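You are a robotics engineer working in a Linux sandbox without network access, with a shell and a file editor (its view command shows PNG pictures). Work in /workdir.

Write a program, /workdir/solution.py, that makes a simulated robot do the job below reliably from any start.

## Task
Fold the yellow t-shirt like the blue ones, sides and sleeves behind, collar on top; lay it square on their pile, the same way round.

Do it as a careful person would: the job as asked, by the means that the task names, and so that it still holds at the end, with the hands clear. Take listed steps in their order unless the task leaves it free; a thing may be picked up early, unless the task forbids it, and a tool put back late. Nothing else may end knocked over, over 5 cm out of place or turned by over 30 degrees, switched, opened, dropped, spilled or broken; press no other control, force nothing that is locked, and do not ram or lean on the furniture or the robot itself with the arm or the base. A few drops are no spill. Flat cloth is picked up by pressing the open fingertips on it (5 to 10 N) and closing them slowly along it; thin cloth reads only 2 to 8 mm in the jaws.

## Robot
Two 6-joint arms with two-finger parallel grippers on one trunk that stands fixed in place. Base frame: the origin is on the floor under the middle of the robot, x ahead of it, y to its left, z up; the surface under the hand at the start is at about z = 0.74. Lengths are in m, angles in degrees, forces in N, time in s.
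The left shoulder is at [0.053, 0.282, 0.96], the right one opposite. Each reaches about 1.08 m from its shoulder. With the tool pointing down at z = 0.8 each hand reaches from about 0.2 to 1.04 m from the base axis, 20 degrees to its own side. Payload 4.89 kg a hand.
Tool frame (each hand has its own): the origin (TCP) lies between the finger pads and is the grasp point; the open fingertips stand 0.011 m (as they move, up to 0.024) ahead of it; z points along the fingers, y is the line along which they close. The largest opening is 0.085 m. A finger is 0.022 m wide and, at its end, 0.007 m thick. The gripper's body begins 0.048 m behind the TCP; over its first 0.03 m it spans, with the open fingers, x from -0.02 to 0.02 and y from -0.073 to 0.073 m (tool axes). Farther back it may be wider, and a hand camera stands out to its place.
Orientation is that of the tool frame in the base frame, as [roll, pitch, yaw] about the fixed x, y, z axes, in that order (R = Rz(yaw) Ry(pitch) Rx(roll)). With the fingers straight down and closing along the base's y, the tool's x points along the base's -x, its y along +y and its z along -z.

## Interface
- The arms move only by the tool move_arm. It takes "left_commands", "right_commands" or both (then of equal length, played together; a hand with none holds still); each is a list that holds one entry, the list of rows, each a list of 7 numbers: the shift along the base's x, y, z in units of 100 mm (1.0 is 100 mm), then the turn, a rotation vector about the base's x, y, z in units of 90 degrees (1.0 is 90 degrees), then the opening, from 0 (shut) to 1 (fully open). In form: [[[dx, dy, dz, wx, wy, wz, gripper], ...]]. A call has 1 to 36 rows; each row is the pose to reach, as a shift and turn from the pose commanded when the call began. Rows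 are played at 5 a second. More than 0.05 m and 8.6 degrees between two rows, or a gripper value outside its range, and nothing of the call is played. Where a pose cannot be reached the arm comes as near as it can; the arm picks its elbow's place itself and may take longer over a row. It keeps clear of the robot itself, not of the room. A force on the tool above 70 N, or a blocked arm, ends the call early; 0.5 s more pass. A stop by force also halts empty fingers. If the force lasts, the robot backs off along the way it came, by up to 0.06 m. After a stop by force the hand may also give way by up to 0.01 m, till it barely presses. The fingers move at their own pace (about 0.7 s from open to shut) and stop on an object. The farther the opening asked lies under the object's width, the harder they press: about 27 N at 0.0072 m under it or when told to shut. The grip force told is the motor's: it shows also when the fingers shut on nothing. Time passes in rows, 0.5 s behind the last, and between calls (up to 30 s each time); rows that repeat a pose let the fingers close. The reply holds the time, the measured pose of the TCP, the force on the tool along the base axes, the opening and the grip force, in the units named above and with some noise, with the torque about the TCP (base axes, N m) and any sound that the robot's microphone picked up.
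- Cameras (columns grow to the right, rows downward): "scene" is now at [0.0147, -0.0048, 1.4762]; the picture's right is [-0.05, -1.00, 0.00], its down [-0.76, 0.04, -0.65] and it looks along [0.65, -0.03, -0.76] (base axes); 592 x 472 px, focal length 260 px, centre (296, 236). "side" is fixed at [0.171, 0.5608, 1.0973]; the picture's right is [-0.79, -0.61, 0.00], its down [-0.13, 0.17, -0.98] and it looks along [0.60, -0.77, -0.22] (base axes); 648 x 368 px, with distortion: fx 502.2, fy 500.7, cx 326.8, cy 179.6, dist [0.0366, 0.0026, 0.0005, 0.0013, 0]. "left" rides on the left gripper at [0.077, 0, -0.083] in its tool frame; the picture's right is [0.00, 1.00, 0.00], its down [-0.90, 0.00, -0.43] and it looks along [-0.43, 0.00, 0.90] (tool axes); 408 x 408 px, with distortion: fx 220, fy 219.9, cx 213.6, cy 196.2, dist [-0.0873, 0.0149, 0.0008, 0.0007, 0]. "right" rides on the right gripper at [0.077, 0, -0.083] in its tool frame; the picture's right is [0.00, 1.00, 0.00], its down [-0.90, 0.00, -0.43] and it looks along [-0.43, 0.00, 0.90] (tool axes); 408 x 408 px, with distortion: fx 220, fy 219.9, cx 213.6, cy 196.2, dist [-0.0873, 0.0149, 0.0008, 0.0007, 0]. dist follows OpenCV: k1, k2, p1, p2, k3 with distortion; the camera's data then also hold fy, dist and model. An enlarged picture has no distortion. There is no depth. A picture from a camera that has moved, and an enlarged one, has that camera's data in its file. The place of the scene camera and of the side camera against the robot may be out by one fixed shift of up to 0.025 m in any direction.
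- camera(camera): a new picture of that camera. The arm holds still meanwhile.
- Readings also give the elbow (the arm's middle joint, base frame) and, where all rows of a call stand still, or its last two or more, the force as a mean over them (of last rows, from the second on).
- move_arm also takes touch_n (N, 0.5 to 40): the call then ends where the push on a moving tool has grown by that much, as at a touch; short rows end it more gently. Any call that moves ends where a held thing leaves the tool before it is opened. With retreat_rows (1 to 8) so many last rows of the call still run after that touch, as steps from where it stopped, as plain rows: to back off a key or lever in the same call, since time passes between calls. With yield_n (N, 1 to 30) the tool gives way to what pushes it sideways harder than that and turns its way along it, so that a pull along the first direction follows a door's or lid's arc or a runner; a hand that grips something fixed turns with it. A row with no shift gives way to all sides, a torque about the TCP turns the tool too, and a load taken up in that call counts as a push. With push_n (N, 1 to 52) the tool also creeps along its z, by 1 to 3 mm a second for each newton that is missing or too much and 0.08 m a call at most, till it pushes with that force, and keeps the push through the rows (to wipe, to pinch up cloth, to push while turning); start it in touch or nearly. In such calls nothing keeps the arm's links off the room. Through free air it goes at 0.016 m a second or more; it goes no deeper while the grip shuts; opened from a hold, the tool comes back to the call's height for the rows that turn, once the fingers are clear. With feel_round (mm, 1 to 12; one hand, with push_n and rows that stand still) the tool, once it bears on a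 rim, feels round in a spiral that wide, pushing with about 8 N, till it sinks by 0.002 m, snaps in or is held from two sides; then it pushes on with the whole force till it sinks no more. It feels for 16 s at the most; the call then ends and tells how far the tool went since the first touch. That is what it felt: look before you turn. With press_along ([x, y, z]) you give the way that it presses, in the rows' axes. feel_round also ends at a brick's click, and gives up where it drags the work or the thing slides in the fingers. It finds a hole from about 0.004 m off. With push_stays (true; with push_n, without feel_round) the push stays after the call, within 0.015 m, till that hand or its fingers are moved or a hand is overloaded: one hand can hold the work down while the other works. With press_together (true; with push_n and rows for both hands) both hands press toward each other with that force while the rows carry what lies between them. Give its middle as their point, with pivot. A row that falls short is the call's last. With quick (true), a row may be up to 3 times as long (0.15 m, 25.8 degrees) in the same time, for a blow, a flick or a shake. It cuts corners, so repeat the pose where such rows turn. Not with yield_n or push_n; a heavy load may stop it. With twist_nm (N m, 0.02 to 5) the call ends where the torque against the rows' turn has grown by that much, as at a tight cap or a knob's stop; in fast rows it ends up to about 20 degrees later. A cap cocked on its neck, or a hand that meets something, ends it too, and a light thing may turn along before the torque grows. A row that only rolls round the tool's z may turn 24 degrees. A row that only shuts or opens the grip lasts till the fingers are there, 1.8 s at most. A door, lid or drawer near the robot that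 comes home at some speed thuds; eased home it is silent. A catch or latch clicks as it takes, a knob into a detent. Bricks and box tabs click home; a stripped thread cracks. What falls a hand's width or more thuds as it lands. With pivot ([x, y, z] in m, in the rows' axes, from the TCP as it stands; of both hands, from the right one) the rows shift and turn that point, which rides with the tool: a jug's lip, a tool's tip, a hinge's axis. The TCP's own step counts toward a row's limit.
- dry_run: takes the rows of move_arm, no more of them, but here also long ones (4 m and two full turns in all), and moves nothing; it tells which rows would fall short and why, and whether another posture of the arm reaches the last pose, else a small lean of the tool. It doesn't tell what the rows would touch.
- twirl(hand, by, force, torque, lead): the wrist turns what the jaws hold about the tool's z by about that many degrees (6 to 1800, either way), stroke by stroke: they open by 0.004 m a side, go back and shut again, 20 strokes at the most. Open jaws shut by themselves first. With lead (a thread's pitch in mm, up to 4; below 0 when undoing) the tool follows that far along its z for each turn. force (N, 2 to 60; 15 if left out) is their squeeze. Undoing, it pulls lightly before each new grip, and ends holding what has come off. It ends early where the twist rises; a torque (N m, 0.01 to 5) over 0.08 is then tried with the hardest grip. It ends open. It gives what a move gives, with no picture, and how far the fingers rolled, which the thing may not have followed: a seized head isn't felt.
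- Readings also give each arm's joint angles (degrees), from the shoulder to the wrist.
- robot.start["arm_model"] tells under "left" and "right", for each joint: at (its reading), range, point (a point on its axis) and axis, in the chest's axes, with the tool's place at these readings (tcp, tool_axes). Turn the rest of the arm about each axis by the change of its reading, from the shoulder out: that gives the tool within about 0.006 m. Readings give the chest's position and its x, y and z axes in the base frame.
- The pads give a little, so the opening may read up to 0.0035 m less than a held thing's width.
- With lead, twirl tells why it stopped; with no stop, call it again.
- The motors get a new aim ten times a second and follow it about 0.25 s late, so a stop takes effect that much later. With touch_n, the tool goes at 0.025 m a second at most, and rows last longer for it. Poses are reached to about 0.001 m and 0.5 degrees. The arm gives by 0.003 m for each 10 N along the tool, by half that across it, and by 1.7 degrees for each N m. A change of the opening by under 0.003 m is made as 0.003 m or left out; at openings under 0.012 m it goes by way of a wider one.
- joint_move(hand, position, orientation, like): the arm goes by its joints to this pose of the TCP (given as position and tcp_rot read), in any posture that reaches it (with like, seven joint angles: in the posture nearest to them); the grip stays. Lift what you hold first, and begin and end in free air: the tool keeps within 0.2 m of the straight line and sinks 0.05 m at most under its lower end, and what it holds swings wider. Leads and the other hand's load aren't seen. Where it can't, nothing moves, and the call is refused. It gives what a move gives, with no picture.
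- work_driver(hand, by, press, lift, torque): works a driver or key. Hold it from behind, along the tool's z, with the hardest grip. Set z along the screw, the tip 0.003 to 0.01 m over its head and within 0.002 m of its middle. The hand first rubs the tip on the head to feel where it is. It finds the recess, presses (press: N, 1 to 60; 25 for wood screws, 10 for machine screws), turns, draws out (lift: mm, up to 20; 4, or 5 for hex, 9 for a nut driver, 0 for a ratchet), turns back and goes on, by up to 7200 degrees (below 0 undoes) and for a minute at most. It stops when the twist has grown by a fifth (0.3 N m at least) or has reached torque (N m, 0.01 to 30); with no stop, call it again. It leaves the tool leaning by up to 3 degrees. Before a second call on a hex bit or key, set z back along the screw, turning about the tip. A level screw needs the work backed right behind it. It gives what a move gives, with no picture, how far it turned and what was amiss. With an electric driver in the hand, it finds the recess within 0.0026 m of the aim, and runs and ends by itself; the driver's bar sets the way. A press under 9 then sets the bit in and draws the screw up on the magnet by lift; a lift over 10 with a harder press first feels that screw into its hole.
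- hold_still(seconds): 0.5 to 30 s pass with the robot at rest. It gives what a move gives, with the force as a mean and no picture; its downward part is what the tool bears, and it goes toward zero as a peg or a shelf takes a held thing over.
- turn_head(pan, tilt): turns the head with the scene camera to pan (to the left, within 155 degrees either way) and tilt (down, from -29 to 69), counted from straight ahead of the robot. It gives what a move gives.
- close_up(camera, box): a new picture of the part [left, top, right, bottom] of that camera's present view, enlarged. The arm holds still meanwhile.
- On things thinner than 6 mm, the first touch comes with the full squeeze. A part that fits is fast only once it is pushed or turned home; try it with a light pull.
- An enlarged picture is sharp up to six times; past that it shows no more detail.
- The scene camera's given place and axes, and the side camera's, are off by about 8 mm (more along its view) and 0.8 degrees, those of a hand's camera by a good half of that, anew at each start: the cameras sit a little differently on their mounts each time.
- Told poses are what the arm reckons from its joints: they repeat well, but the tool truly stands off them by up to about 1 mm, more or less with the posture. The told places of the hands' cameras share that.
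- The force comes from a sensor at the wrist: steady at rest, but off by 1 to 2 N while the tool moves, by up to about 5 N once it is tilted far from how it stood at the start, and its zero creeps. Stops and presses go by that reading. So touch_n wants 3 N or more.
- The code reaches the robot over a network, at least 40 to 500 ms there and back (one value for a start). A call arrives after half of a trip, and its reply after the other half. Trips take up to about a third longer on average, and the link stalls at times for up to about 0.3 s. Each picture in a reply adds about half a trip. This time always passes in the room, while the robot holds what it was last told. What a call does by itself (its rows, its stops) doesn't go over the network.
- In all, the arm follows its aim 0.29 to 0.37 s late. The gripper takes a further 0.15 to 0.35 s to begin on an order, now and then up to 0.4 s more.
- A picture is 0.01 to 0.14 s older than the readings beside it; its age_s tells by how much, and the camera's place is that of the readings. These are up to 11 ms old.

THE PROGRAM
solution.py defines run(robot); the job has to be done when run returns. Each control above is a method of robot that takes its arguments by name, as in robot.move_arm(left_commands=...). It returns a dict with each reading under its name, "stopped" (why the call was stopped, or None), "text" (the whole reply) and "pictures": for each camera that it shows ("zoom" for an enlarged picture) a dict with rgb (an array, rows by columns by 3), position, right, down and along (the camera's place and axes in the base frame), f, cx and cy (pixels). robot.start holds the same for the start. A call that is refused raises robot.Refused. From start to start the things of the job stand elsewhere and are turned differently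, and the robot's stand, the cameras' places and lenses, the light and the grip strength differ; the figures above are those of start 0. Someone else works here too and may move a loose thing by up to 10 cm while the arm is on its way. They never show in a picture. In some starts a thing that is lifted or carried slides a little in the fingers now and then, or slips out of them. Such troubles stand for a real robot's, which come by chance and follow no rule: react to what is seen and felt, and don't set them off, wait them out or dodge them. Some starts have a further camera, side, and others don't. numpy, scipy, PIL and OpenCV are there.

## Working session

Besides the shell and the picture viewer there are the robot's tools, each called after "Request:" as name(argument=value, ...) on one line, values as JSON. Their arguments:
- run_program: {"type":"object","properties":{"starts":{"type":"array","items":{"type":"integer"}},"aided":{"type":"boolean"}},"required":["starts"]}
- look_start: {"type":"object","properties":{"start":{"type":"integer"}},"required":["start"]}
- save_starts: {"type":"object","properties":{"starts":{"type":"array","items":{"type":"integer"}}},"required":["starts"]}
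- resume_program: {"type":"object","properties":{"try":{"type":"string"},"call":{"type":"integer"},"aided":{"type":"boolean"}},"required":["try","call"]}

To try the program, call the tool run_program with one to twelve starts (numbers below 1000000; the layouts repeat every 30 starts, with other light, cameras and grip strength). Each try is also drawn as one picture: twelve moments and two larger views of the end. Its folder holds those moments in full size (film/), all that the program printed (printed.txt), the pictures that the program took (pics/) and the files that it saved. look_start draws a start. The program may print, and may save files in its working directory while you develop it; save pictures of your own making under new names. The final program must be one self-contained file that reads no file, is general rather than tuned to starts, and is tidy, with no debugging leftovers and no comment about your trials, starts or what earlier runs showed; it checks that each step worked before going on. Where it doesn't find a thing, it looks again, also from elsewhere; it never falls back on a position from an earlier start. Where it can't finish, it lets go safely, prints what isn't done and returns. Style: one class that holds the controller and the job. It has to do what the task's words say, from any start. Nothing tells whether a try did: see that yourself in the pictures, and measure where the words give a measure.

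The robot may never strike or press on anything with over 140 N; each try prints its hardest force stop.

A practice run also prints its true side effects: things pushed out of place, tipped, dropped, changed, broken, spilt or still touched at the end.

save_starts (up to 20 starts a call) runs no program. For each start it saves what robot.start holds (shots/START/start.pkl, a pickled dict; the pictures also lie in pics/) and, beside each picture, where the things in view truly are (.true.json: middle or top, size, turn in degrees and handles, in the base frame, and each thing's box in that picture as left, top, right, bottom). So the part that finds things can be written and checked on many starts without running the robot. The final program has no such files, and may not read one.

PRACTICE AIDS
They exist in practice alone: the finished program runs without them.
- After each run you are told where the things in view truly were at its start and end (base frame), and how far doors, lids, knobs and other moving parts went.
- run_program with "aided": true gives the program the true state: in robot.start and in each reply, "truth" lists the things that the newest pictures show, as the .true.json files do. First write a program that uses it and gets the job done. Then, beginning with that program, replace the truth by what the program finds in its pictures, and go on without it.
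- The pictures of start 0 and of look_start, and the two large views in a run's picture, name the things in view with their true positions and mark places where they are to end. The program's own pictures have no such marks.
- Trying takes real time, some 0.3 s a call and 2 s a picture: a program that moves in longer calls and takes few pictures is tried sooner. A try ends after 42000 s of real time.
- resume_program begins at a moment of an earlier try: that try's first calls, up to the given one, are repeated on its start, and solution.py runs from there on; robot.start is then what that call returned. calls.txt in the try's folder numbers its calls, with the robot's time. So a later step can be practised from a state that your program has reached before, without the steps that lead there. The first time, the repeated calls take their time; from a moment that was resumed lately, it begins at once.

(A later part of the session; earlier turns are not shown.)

View /workdir/dev/m.png

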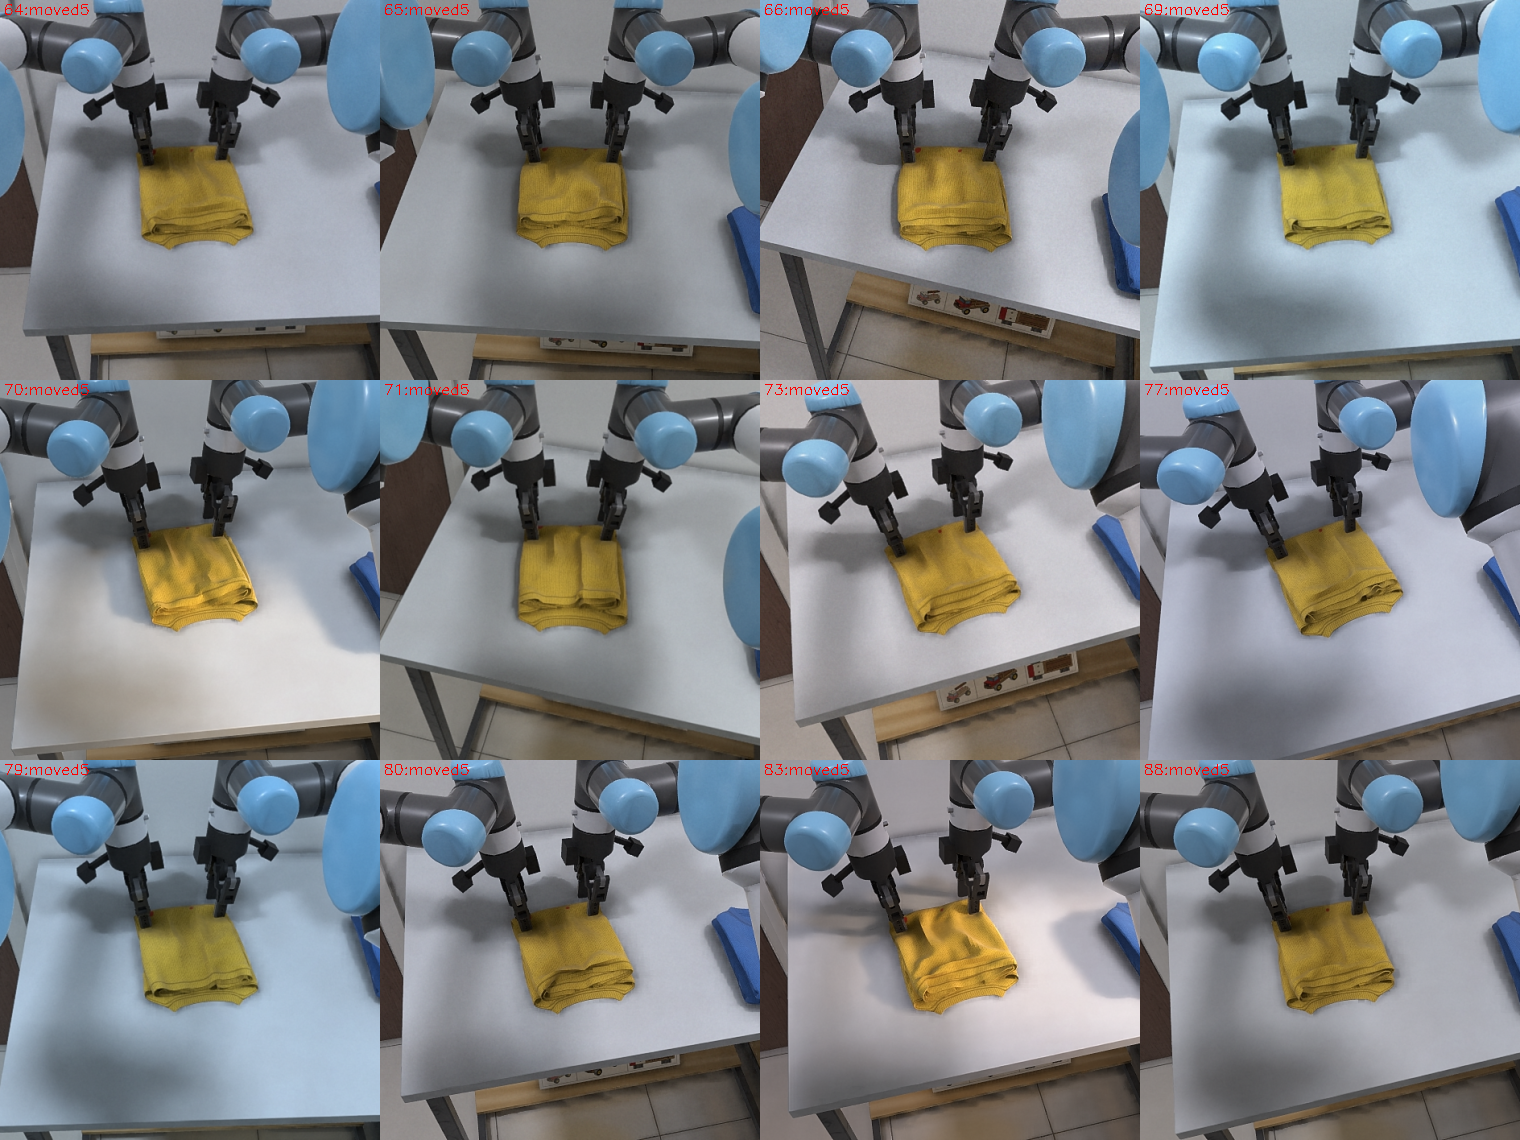

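```bash
cd /workdir; python3 dev/crop.py 014 moved6 all 380 4; cat dev/pic.py
```

```text
import json,cv2,numpy as np,sys
sys.path.insert(0,'/workdir/dev')
from lib import *
def load(f):
    d=json.load(open(f[:-4]+'.json')); d={k:(np.array(v) if isinstance(v,list) else v) for k,v in d.items()}
    d['rgb']=cv2.imread(f)[:,:,::-1].copy(); return d
def ortho(pic,z,x0=0.3,x1=1.1,y0=-0.65,y1=0.45,res=0.001,grid=True):
    X,Y=np.meshgrid(np.arange(x1,x0,-res),np.arange(y1,y0,-res),indexing='ij')
    uv=project(pic,np.stack([X,Y,np.full_like(X,z)],-1)).astype(np.float32)
    im=cv2.remap(pic['rgb'],uv[...,0],uv[...,1],cv2.INTER_LINEAR)[:,:,::-1].copy()
    if grid:
        ov=im.copy()
        for x in np.arange(np.ceil(x0/0.05)*0.05,x1,0.05):
            r=int(round((x1-x)/res)); cv2.line(ov,(0,r),(im.shape[1],r),(0,0,0),1); cv2.putText(im,'%.2f'%x,(0,r),0,0.4,(0,0,255));cv2.putText(ov,'%.2f'%x,(0,r),0,0.4,(0,0,255))
        for y in np.arange(np.ceil(y0/0.05)*0.05,y1,0.05):
            c=int(round((y1-y)/res)); cv2.line(ov,(c,0),(c,im.shape[0]),(0,0,0),1); cv2.putText(im,'%.2f'%y,(c,12),0,0.4,(0,0,255));cv2.putText(ov,'%.2f'%y,(c,12),0,0.4,(0,0,255))
        im=cv2.addWeighted(im,0.7,ov,0.3,0)
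    return im
```

View /workdir/dev/m.png

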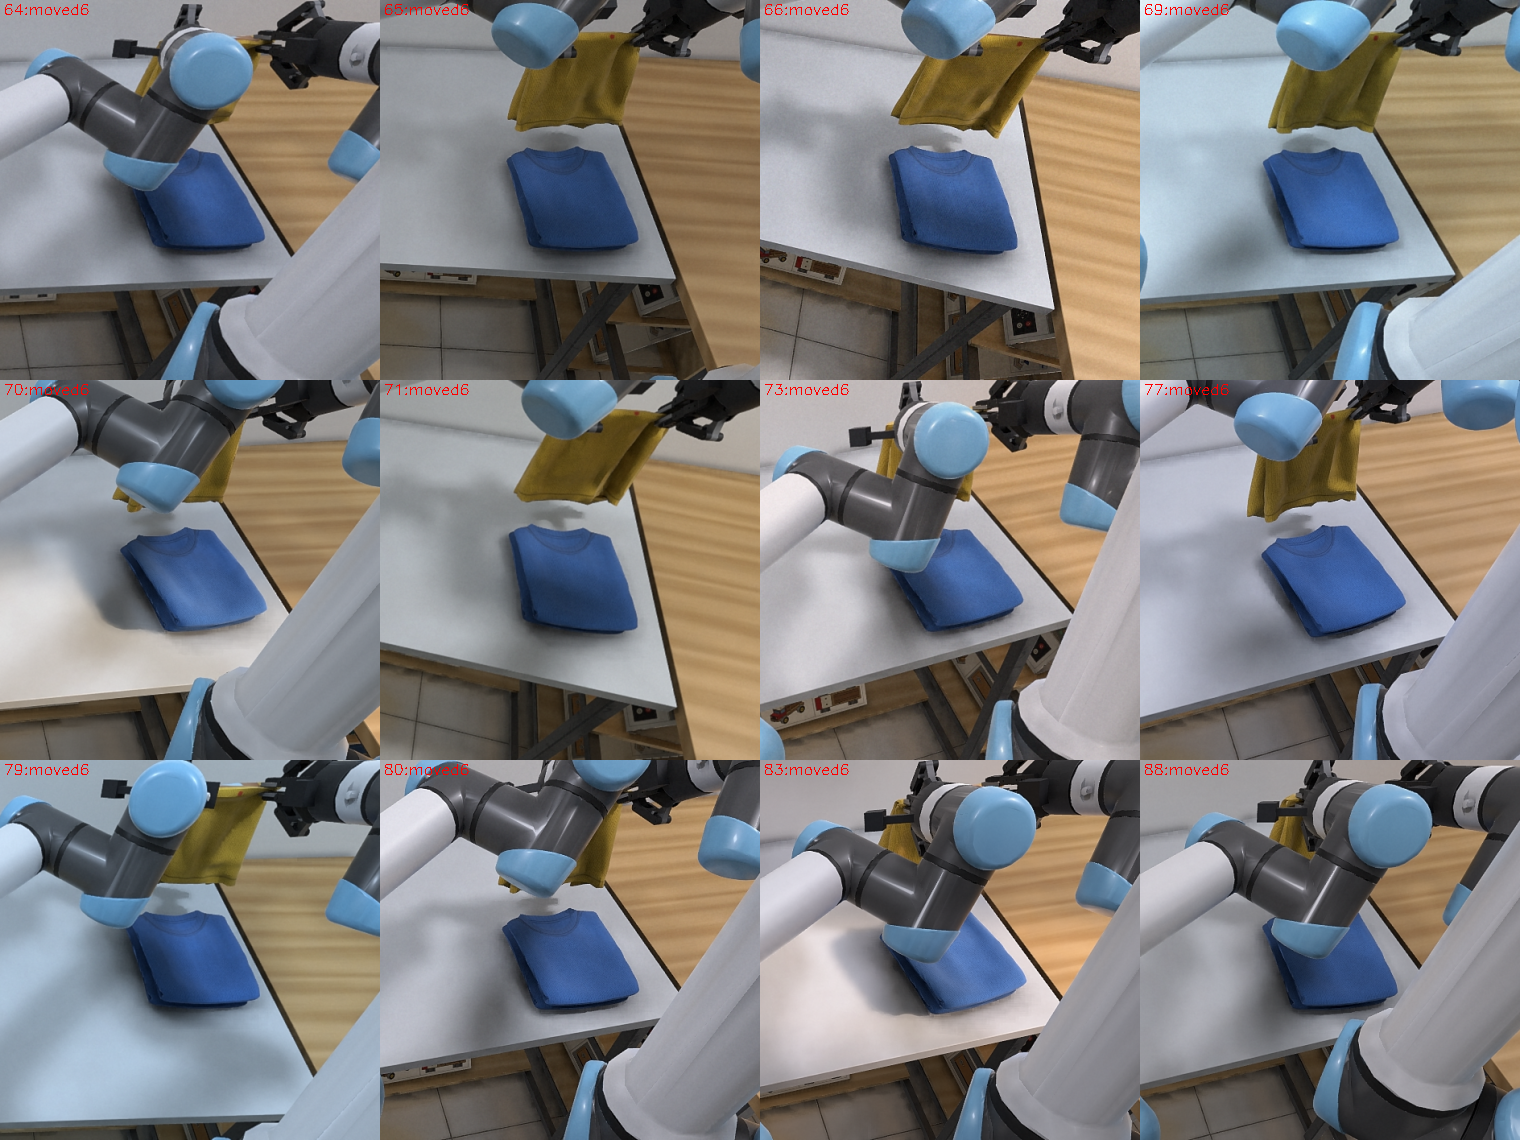

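```bash
cd /workdir; ls -lt dev | head -50; ls runs | cut -d_ -f1 | uniq -c; grep -n "spin\|push_n" dev/e[1-6]*.py dev/exp*.py 2>/dev/null | cut -c1-220 | head -40
```

```text
total 10292
-rw-r--r-- 1 agent agent 2373541 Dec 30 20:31 m.png
-rw-r--r-- 1 agent agent     747 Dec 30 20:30 ev2.py
-rw-r--r-- 1 agent agent 2459186 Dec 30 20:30 m2.png
-rw-r--r-- 1 agent agent 2118982 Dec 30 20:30 m1.png
-rw-r--r-- 1 agent agent   39338 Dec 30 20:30 main_014.py
-rw-r--r-- 1 agent agent     180 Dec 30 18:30 var.py
-rw-r--r-- 1 agent agent   39338 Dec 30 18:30 main.py
-rw-r--r-- 1 agent agent   37668 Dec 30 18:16 main_012.py
-rw-r--r-- 1 agent agent    2535 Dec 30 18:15 caps.py
-rw-r--r-- 1 agent agent    1005 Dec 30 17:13 e7.py
-rw-r--r-- 1 agent agent    1269 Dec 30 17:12 crop.py
-rw-r--r-- 1 agent agent    1044 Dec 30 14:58 ev1.py
-rwxr-xr-x 1 agent agent      90 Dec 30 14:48 build.sh
-rw-r--r-- 1 agent agent    4772 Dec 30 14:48 hooks.py
-rw-r--r-- 1 agent agent    6822 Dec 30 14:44 fake2.py
-rw-r--r-- 1 agent agent 3319591 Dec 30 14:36 all.png
-rw-r--r-- 1 agent agent     997 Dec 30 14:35 look2.py
-rw-r--r-- 1 agent agent    1136 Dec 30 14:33 sheet.py
-rw-r--r-- 1 agent agent    1998 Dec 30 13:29 fake.py
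-rw-r--r-- 1 agent agent    4836 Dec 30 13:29 e6.py
-rw-r--r-- 1 agent agent    5329 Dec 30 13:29 prim.py
-rw-r--r-- 1 agent agent    1825 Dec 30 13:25 lay.py
-rw-r--r-- 1 agent agent    1091 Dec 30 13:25 e5.py
-rw-r--r-- 1 agent agent    4547 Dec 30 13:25 lib.py
-rw-r--r-- 1 agent agent     349 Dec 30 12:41 e4.py
-rw-r--r-- 1 agent agent    6798 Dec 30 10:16 e3.py
-rw-r--r-- 1 agent agent    1019 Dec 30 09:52 t3.py
-rw-r--r-- 1 agent agent     853 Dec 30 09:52 kin_inline.py
-rw-r--r-- 1 agent agent    2516 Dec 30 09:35 e2.py
-rw-r--r-- 1 agent agent     967 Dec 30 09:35 kin.py
-rw-r--r-- 1 agent agent    1135 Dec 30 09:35 pic.py
-rw-r--r-- 1 agent agent     826 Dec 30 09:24 e1.py
-rw-r--r-- 1 agent agent     760 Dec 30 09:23 mont.py
-rw-r--r-- 1 agent agent     965 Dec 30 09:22 sum.py
      1 002
      1 004
      1 005
      4 006
     12 007
      1 008
      1 009
     12 010
     12 011
     12 012
      6 013
     12 014
dev/e1.py:12:        b.go(**{h:(None,None,0.5)},n=3,push_n=7); b.say('push')
dev/e1.py:13:        b.go(**{h:(None,None,0.0)},n=12,push_n=7); b.say('closed')
dev/e2.py:14:    b.go(**{h:(None,) for h in edge},n=2,push_n=7); sayt(b,'push')
dev/e2.py:20:    b.play(paths,push_n=7); sayt(b,'closed')
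dev/e3.py:13:    b.go(**{h:(None,) for h in G},n=2,push_n=force); sayt(b,'push')
dev/e3.py:15:    b.play({h:[(b.pos(h)-n*(w-max(x,0.004))/2,R,x/0.085) for x in ws] for h,(p,R,n) in G.items()},push_n=force); sayt(b,'closed')
dev/e6.py:49:        b.go(right=(None,),n=4,push_n=force); sayt(b,'press')
dev/e6.py:52:    b.play({h:path[:11]},push_n=force); log(b.last['right_ft_force'],b.last['right_moment']); both(b,'4',C,0.42)
dev/e6.py:53:    z=b.pos(h)[2]; b.play({h:[(V(p[0],p[1],z),R,g) for p,R,g in path[11:]]},push_n=force); sayt(b,'turned')
```

```bash
cd /workdir; python3 dev/crop.py 014 packet3s all 380 4; cat runs/014_start71/calls.txt | cut -c1-130 | sed -n 68,113p
```

```text
68 99.4 s move_arm
69 105.0 s move_arm
70 107.1 s move_arm
71 110.4 s move_arm
72 111.5 s hold_still
73 111.5 s camera
74 111.7 s camera
75 111.9 s close_up
76 114.5 s move_arm
77 115.6 s hold_still
78 115.6 s camera
79 121.1 s move_arm
80 122.5 s move_arm
81 123.8 s move_arm
82 125.2 s move_arm
83 126.6 s move_arm
84 126.6 s close_up
85 130.4 s move_arm
86 133.9 s move_arm
87 135.2 s move_arm
88 137.1 s move_arm
89 138.2 s hold_still
90 138.3 s camera
91 138.4 s camera
92 138.6 s close_up
93 138.9 s dry_run
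94 141.9 s move_arm
95 143.2 s move_arm
96 144.6 s move_arm
97 145.9 s move_arm
98 146.0 s close_up
99 149.3 s move_arm
100 156.2 s move_arm
101 156.3 s close_up
102 156.6 s close_up
103 160.6 s move_arm
104 160.7 s close_up
105 160.8 s close_up
106 163.2 s move_arm
107 166.5 s move_arm
108 167.6 s hold_still
109 167.6 s camera
110 170.9 s move_arm
111 171.0 s close_up
112 171.1 s camera
113 172.9 s move_arm
```

View /workdir/dev/m.png

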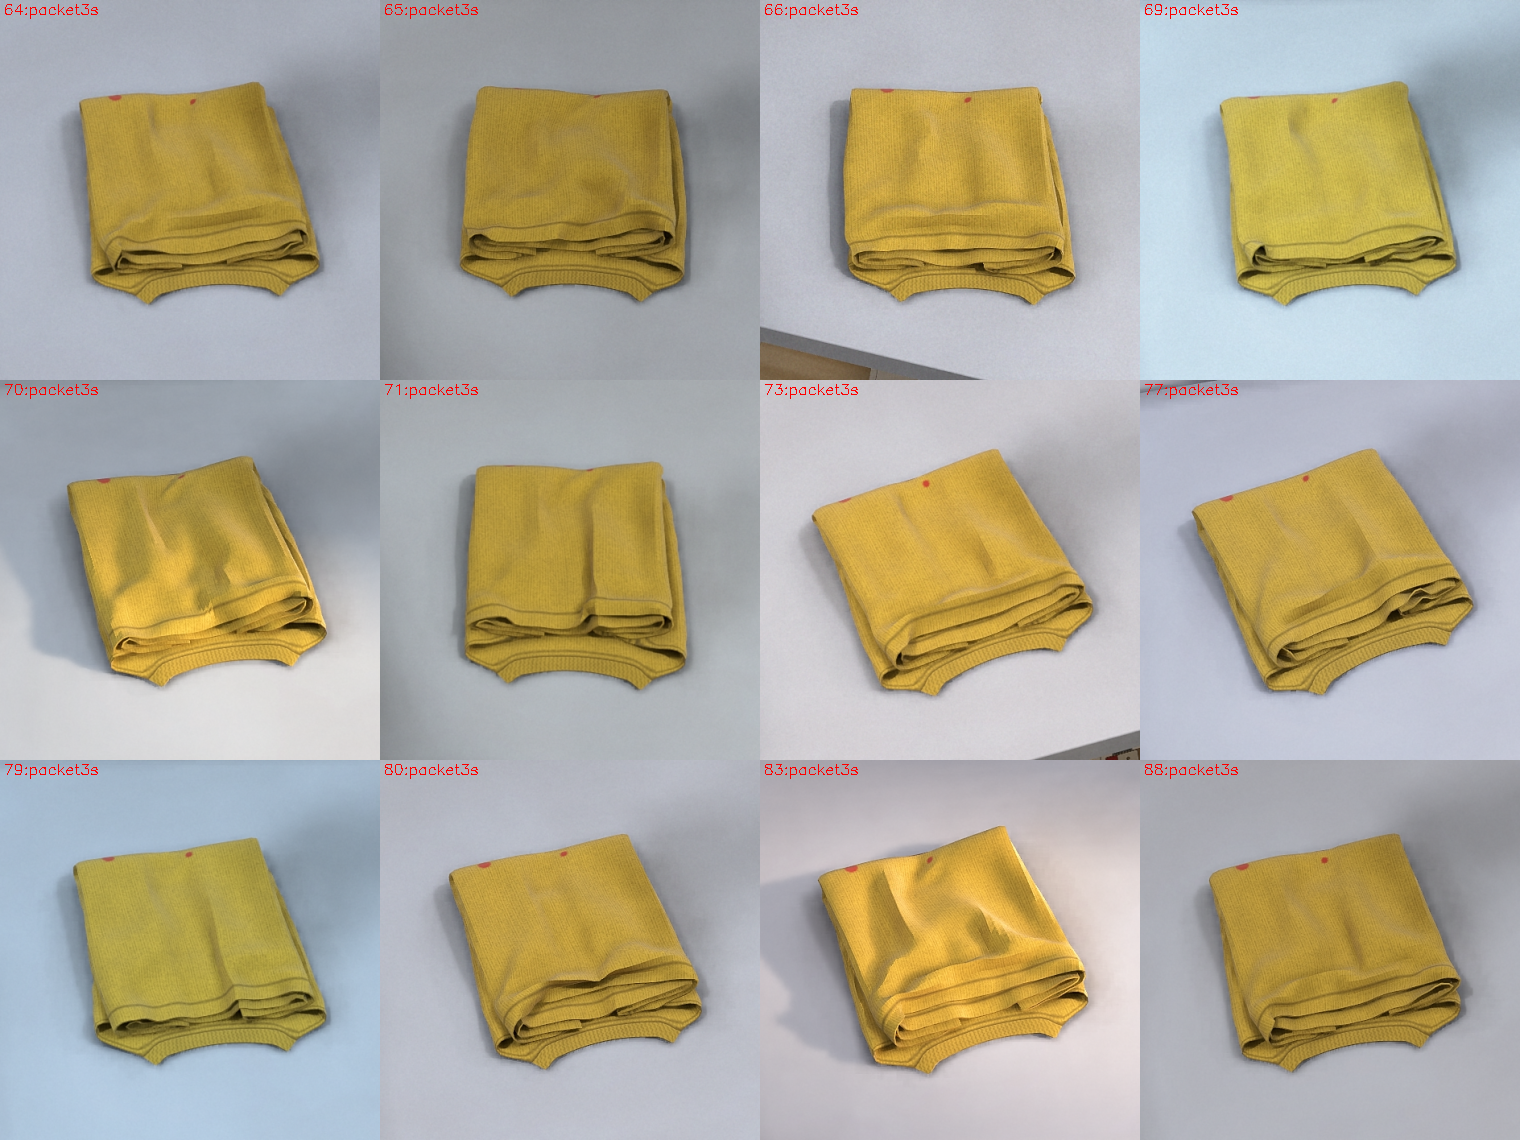

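```bash
cd /workdir; cat dev/e6.py | cut -c1-420; for d in runs/011_start*; do echo $d $(head -c 300 $d/log.txt | head -1); done
```

```text
def park(b,y):
    b.go(left=(V(0.55,y+0.3,0.92),DOWN),right=(V(0.55,y-0.3,0.92),DOWN),step=0.048,turn=8.4)
def snap(b,name,cam,P,size):
    try:
        z=b.zoom(cam,P,size); cv2.imwrite(f'v_{name}_{cam}.png',z['rgb'][:,:,::-1])
        import json; json.dump({k:(v.tolist() if hasattr(v,'tolist') else v) for k,v in z.items() if k!='rgb'},open(f'v_{name}_{cam}.json','w'))
    except Exception as e: log('snap',name,e)
def both(b,name,P,size): snap(b,name,'scene',P,size); snap(b,name,'side',P,size)
def truth(b):
    r=b.r.camera(camera='scene'); T=r['truth']; T=T if isinstance(T,list) else T['things']
    y=[x for x in T if 'yellow' in x['name']][0]; log(y); b.last['truth']=T
    return y,T
def side_fold(b,K,o,yaw,sd,cuff,tilt):
    G,A,m,drag,pitch=side_plan(b,K,o,yaw,sd,cuff,tilt)
    scoop(b,G,0.04)
    P={h:arc(tip(b,h),R,n,A,m,14,tilt,0.8,0.012 if sd<0 else 0.015,drag=drag,pitch=pitch) for h,(p,R,n) in G.items()}
    b.play({h:q+[q[-1]]+free_path(*q[-1][:2]) for h,q in P.items()}); sayt(b,'over')
def packet(b,guess):
    t,T=truth(b); cs=np.array(t['corners']); cs[:,2]=0.74; neck=np.array(t['neck']); neck[2]=0.74
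    o=np.argsort(-cs@guess); E=cs[o[:2]].mean(0); e=cs[o[0]]-cs[o[1]]; a=np.cross(e,UP); a/=np.linalg.norm(a); a*=np.sign(a@guess)
    log('packet L %.3f W %.3f'%((E-neck)@a,np.linalg.norm(e)),a)
    return E,a,T
def run(robot):
    b=Bot(robot); K=Kin(robot.start['arm_model']); o,yaw=frame(b)
    s=int(np.argmin([np.linalg.norm(V(*l[0])-o) for l in LAY])); var=VAR[s]; log(var); print(var)
    tilt,cuff,turn,beta=var
    side_fold(b,K,o,yaw,-1,cuff,tilt)
    park(b,o[1]); snap(b,'1','scene',o+V(0.22,0,0),0.65)
    t,_=truth(b); cs=np.array(t['own_corners']); c0=cs[np.argmax(cs[:2,1])]
    a=np.array(t['neck'])-c0; yaw=np.degrees(np.arctan2(a[1],a[0])+np.arctan2(0.1665,0.4345)); o=c0-rz(yaw)@V(0,0.1665,0);o[2]=0.74
    side_fold(b,K,o,yaw,1,cuff,tilt)
    park(b,o[1]); both(b,'2',o+V(0.22,0,0),0.65); truth(b)
    o,yaw=frame(b); u=rz(yaw)[:,0]
    G,A,drag,_=half_plan(b,K,o,yaw)
    scoop(b,G,0.04,z=0.006)
    P={h:half_path(tip(b,h),G[h][1],u,A,drag,30) for h in G}
    b.play({h:q+[q[-1]]+free_path(*q[-1][:2]) for h,q in P.items()}); sayt(b,'halved')
    park(b,o[1]); both(b,'3',A+u*0.11,0.42)
    E,a,T=packet(b,-u); C=E-a*0.11; v=np.cross(UP,a); kind,force=turn; h='right'
    if kind in'uv':
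        R=np.column_stack([v,a,-UP]) if kind=='u' else np.column_stack([a,-v,-UP])
        if kind=='u': R=np.column_stack([-v,-a,-UP])
        P0=C+a*(0.02 if kind=='u' else 0); piv=C; drift=0*a
    else:
        R=np.column_stack([a,-v,-UP]); P0=E-a*0.022; piv=C-a*0.02
    if np.linalg.det(R)<0: R[:,1]*=-1
    b.go(right=(P0+UP*0.07,R,1),step=0.048,turn=8.4); b.go(right=(P0+UP*0.03,),n=2)
    for i in range(4):
        b.go(right=(None,),n=4,push_n=force); sayt(b,'press')
        if b.last['right_ft_force'][2]>force*0.5: break
    p=b.pos(h); path=[(piv+rz(180*i/22)@(p-piv),rz(180*i/22)@R,1) for i in range(1,23)]
    b.play({h:path[:11]},push_n=force); log(b.last['right_ft_force'],b.last['right_moment']); both(b,'4',C,0.42)
    z=b.pos(h)[2]; b.play({h:[(V(p[0],p[1],z),R,g) for p,R,g in path[11:]]},push_n=force); sayt(b,'turned')
    b.go(right=(b.pos(h)+UP*0.08,),n=3)
    b.go(right=(V(0.6,C[1]-0.25,0.9),rz(90)@DOWN),step=0.048,turn=8.4); both(b,'5',C,0.42)
    E,a,T=packet(b,-a)
    pile=max([x for x in T+list(robot.start['truth']) if 'blue' in x['name']],key=lambda x:x['centre'][2]+0.001*(x in T))
    pu=rz(pile['yaw']+90)[:,0]; N0=np.array(pile['centre'])-pu*0.1145; N0[2]=0.782
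    G=carry_grips(E,a,beta,0.03,0.055,8)
    for tl in(35,25,15,5):
        P,k0,k1=carry_path(K,{h:p-n*0.025+UP*0.004 for h,(p,R,n) in G.items()},G,E,a,N0,pu,(40,tl))
        if ok(b,{h:[(tcp(G[h][0]+UP*z,G[h][1]),G[h][1],0) for z in(0.06,0)]+q+free_path(*q[-1][:2]) for h,q in P.items()}): break
    log('tl',tl)
    scoop(b,G,0.055,z=0.014); both(b,'6',E,0.35)
    P,k0,k1=carry_path(K,{h:tip(b,h) for h in G},G,E,a,N0,pu,(40,tl))
    b.play({h:q[:k0] for h,q in P.items()}); sayt(b,'lifted'); both(b,'7',(tip(b,'left')+tip(b,'right'))/2-UP*0.1,0.5)
    b.play({h:q[k0:k1+7] for h,q in P.items()}); sayt(b,'landing'); both(b,'8',N0+pu*0.15+UP*0.05,0.5)
    b.play({h:q[k1+7:] for h,q in P.items()}); sayt(b,'laid'); both(b,'9',N0+pu*0.11,0.42)
    let_go(b,G,0.4)
    b.go(left=(V(0.55,N0[1]+0.45,0.95),DOWN),right=(N0+pu*0.2+UP*0.25,DOWN,1),step=0.048,turn=8.4)
    both(b,'A',N0+pu*0.11,0.42); snap(b,'A','right',N0+pu*0.11,0.42); truth(b)
VAR={0:(35,.55,('u',5),(45,30)),1:(35,.75,('v',5),(45,0)),2:(20,.55,('u',10),(60,30)),3:(20,.75,('t',5),(0,0)),
     8:(35,.55,('t',8),(45,30)),9:(20,.75,('u',3),(45,30)),11:(10,.75,('v',10),(0,0)),12:(35,.75,('t',3),(30,30)),
     14:(35,.9,('u',5),(0,0)),15:(20,.9,('v',3),(45,30)),22:(35,.55,('u',15),(60,30)),29:(10,.55,('t',5),(45,30))}
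runs/011_start34 layout 4 {}
runs/011_start35 layout 5 {}
runs/011_start36 layout 6 {}
runs/011_start37 layout 7 {}
runs/011_start39 layout 9 {}
runs/011_start40 layout 10 {}
runs/011_start41 layout 11 {}
runs/011_start43 layout 13 {}
runs/011_start48 layout 18 {}
runs/011_start49 layout 19 {}
runs/011_start53 layout 23 {}
runs/011_start58 layout 28 {}
```

```bash
cd /workdir; ls runs/010_start0 | head -40; python3 - <<'E'
import cv2,numpy as np
V={0:'u5',14:'u5',9:'u3',2:'u10',22:'u15',15:'v3',1:'v5',11:'v10',12:'t3',3:'t5',29:'t5',8:'t8'}
ims=[]
for s,n in V.items():
    a=cv2.imread(f'/workdir/runs/010_start{s}/v_5_scene.png')
    if a is None: a=np.zeros((472,592,3),np.uint8)
    k=min(a.shape[:2]); x=(a.shape[1]-k)//2; a=cv2.resize(a[:k,x:x+k],(380,380),interpolation=cv2.INTER_AREA); cv2.putText(a,f'{s} {n}',(3,18),0,0.7,(0,0,255),2); ims.append(a)
cv2.imwrite('/workdir/dev/m.png',np.vstack([np.hstack(ims[i:i+4]) for i in range(0,12,4)]))
E
```

```text
calls.txt
film
film.png
log.txt
pics
printed.txt
solution.py
v_1_scene.json
v_1_scene.png
v_2_scene.json
v_2_scene.png
v_2_side.json
v_2_side.png
v_3_scene.json
v_3_scene.png
v_3_side.json
v_3_side.png
v_4_scene.json
v_4_scene.png
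v_4_side.json
v_4_side.png
v_5_scene.json
v_5_scene.png
v_5_side.json
v_5_side.png
v_6_scene.json
v_6_scene.png
v_6_side.json
v_6_side.png
v_7_scene.json
v_7_scene.png
v_7_side.json
v_7_side.png
v_8_scene.json
v_8_scene.png
v_8_side.json
v_8_side.png
v_9_scene.json
v_9_scene.png
v_9_side.json
```

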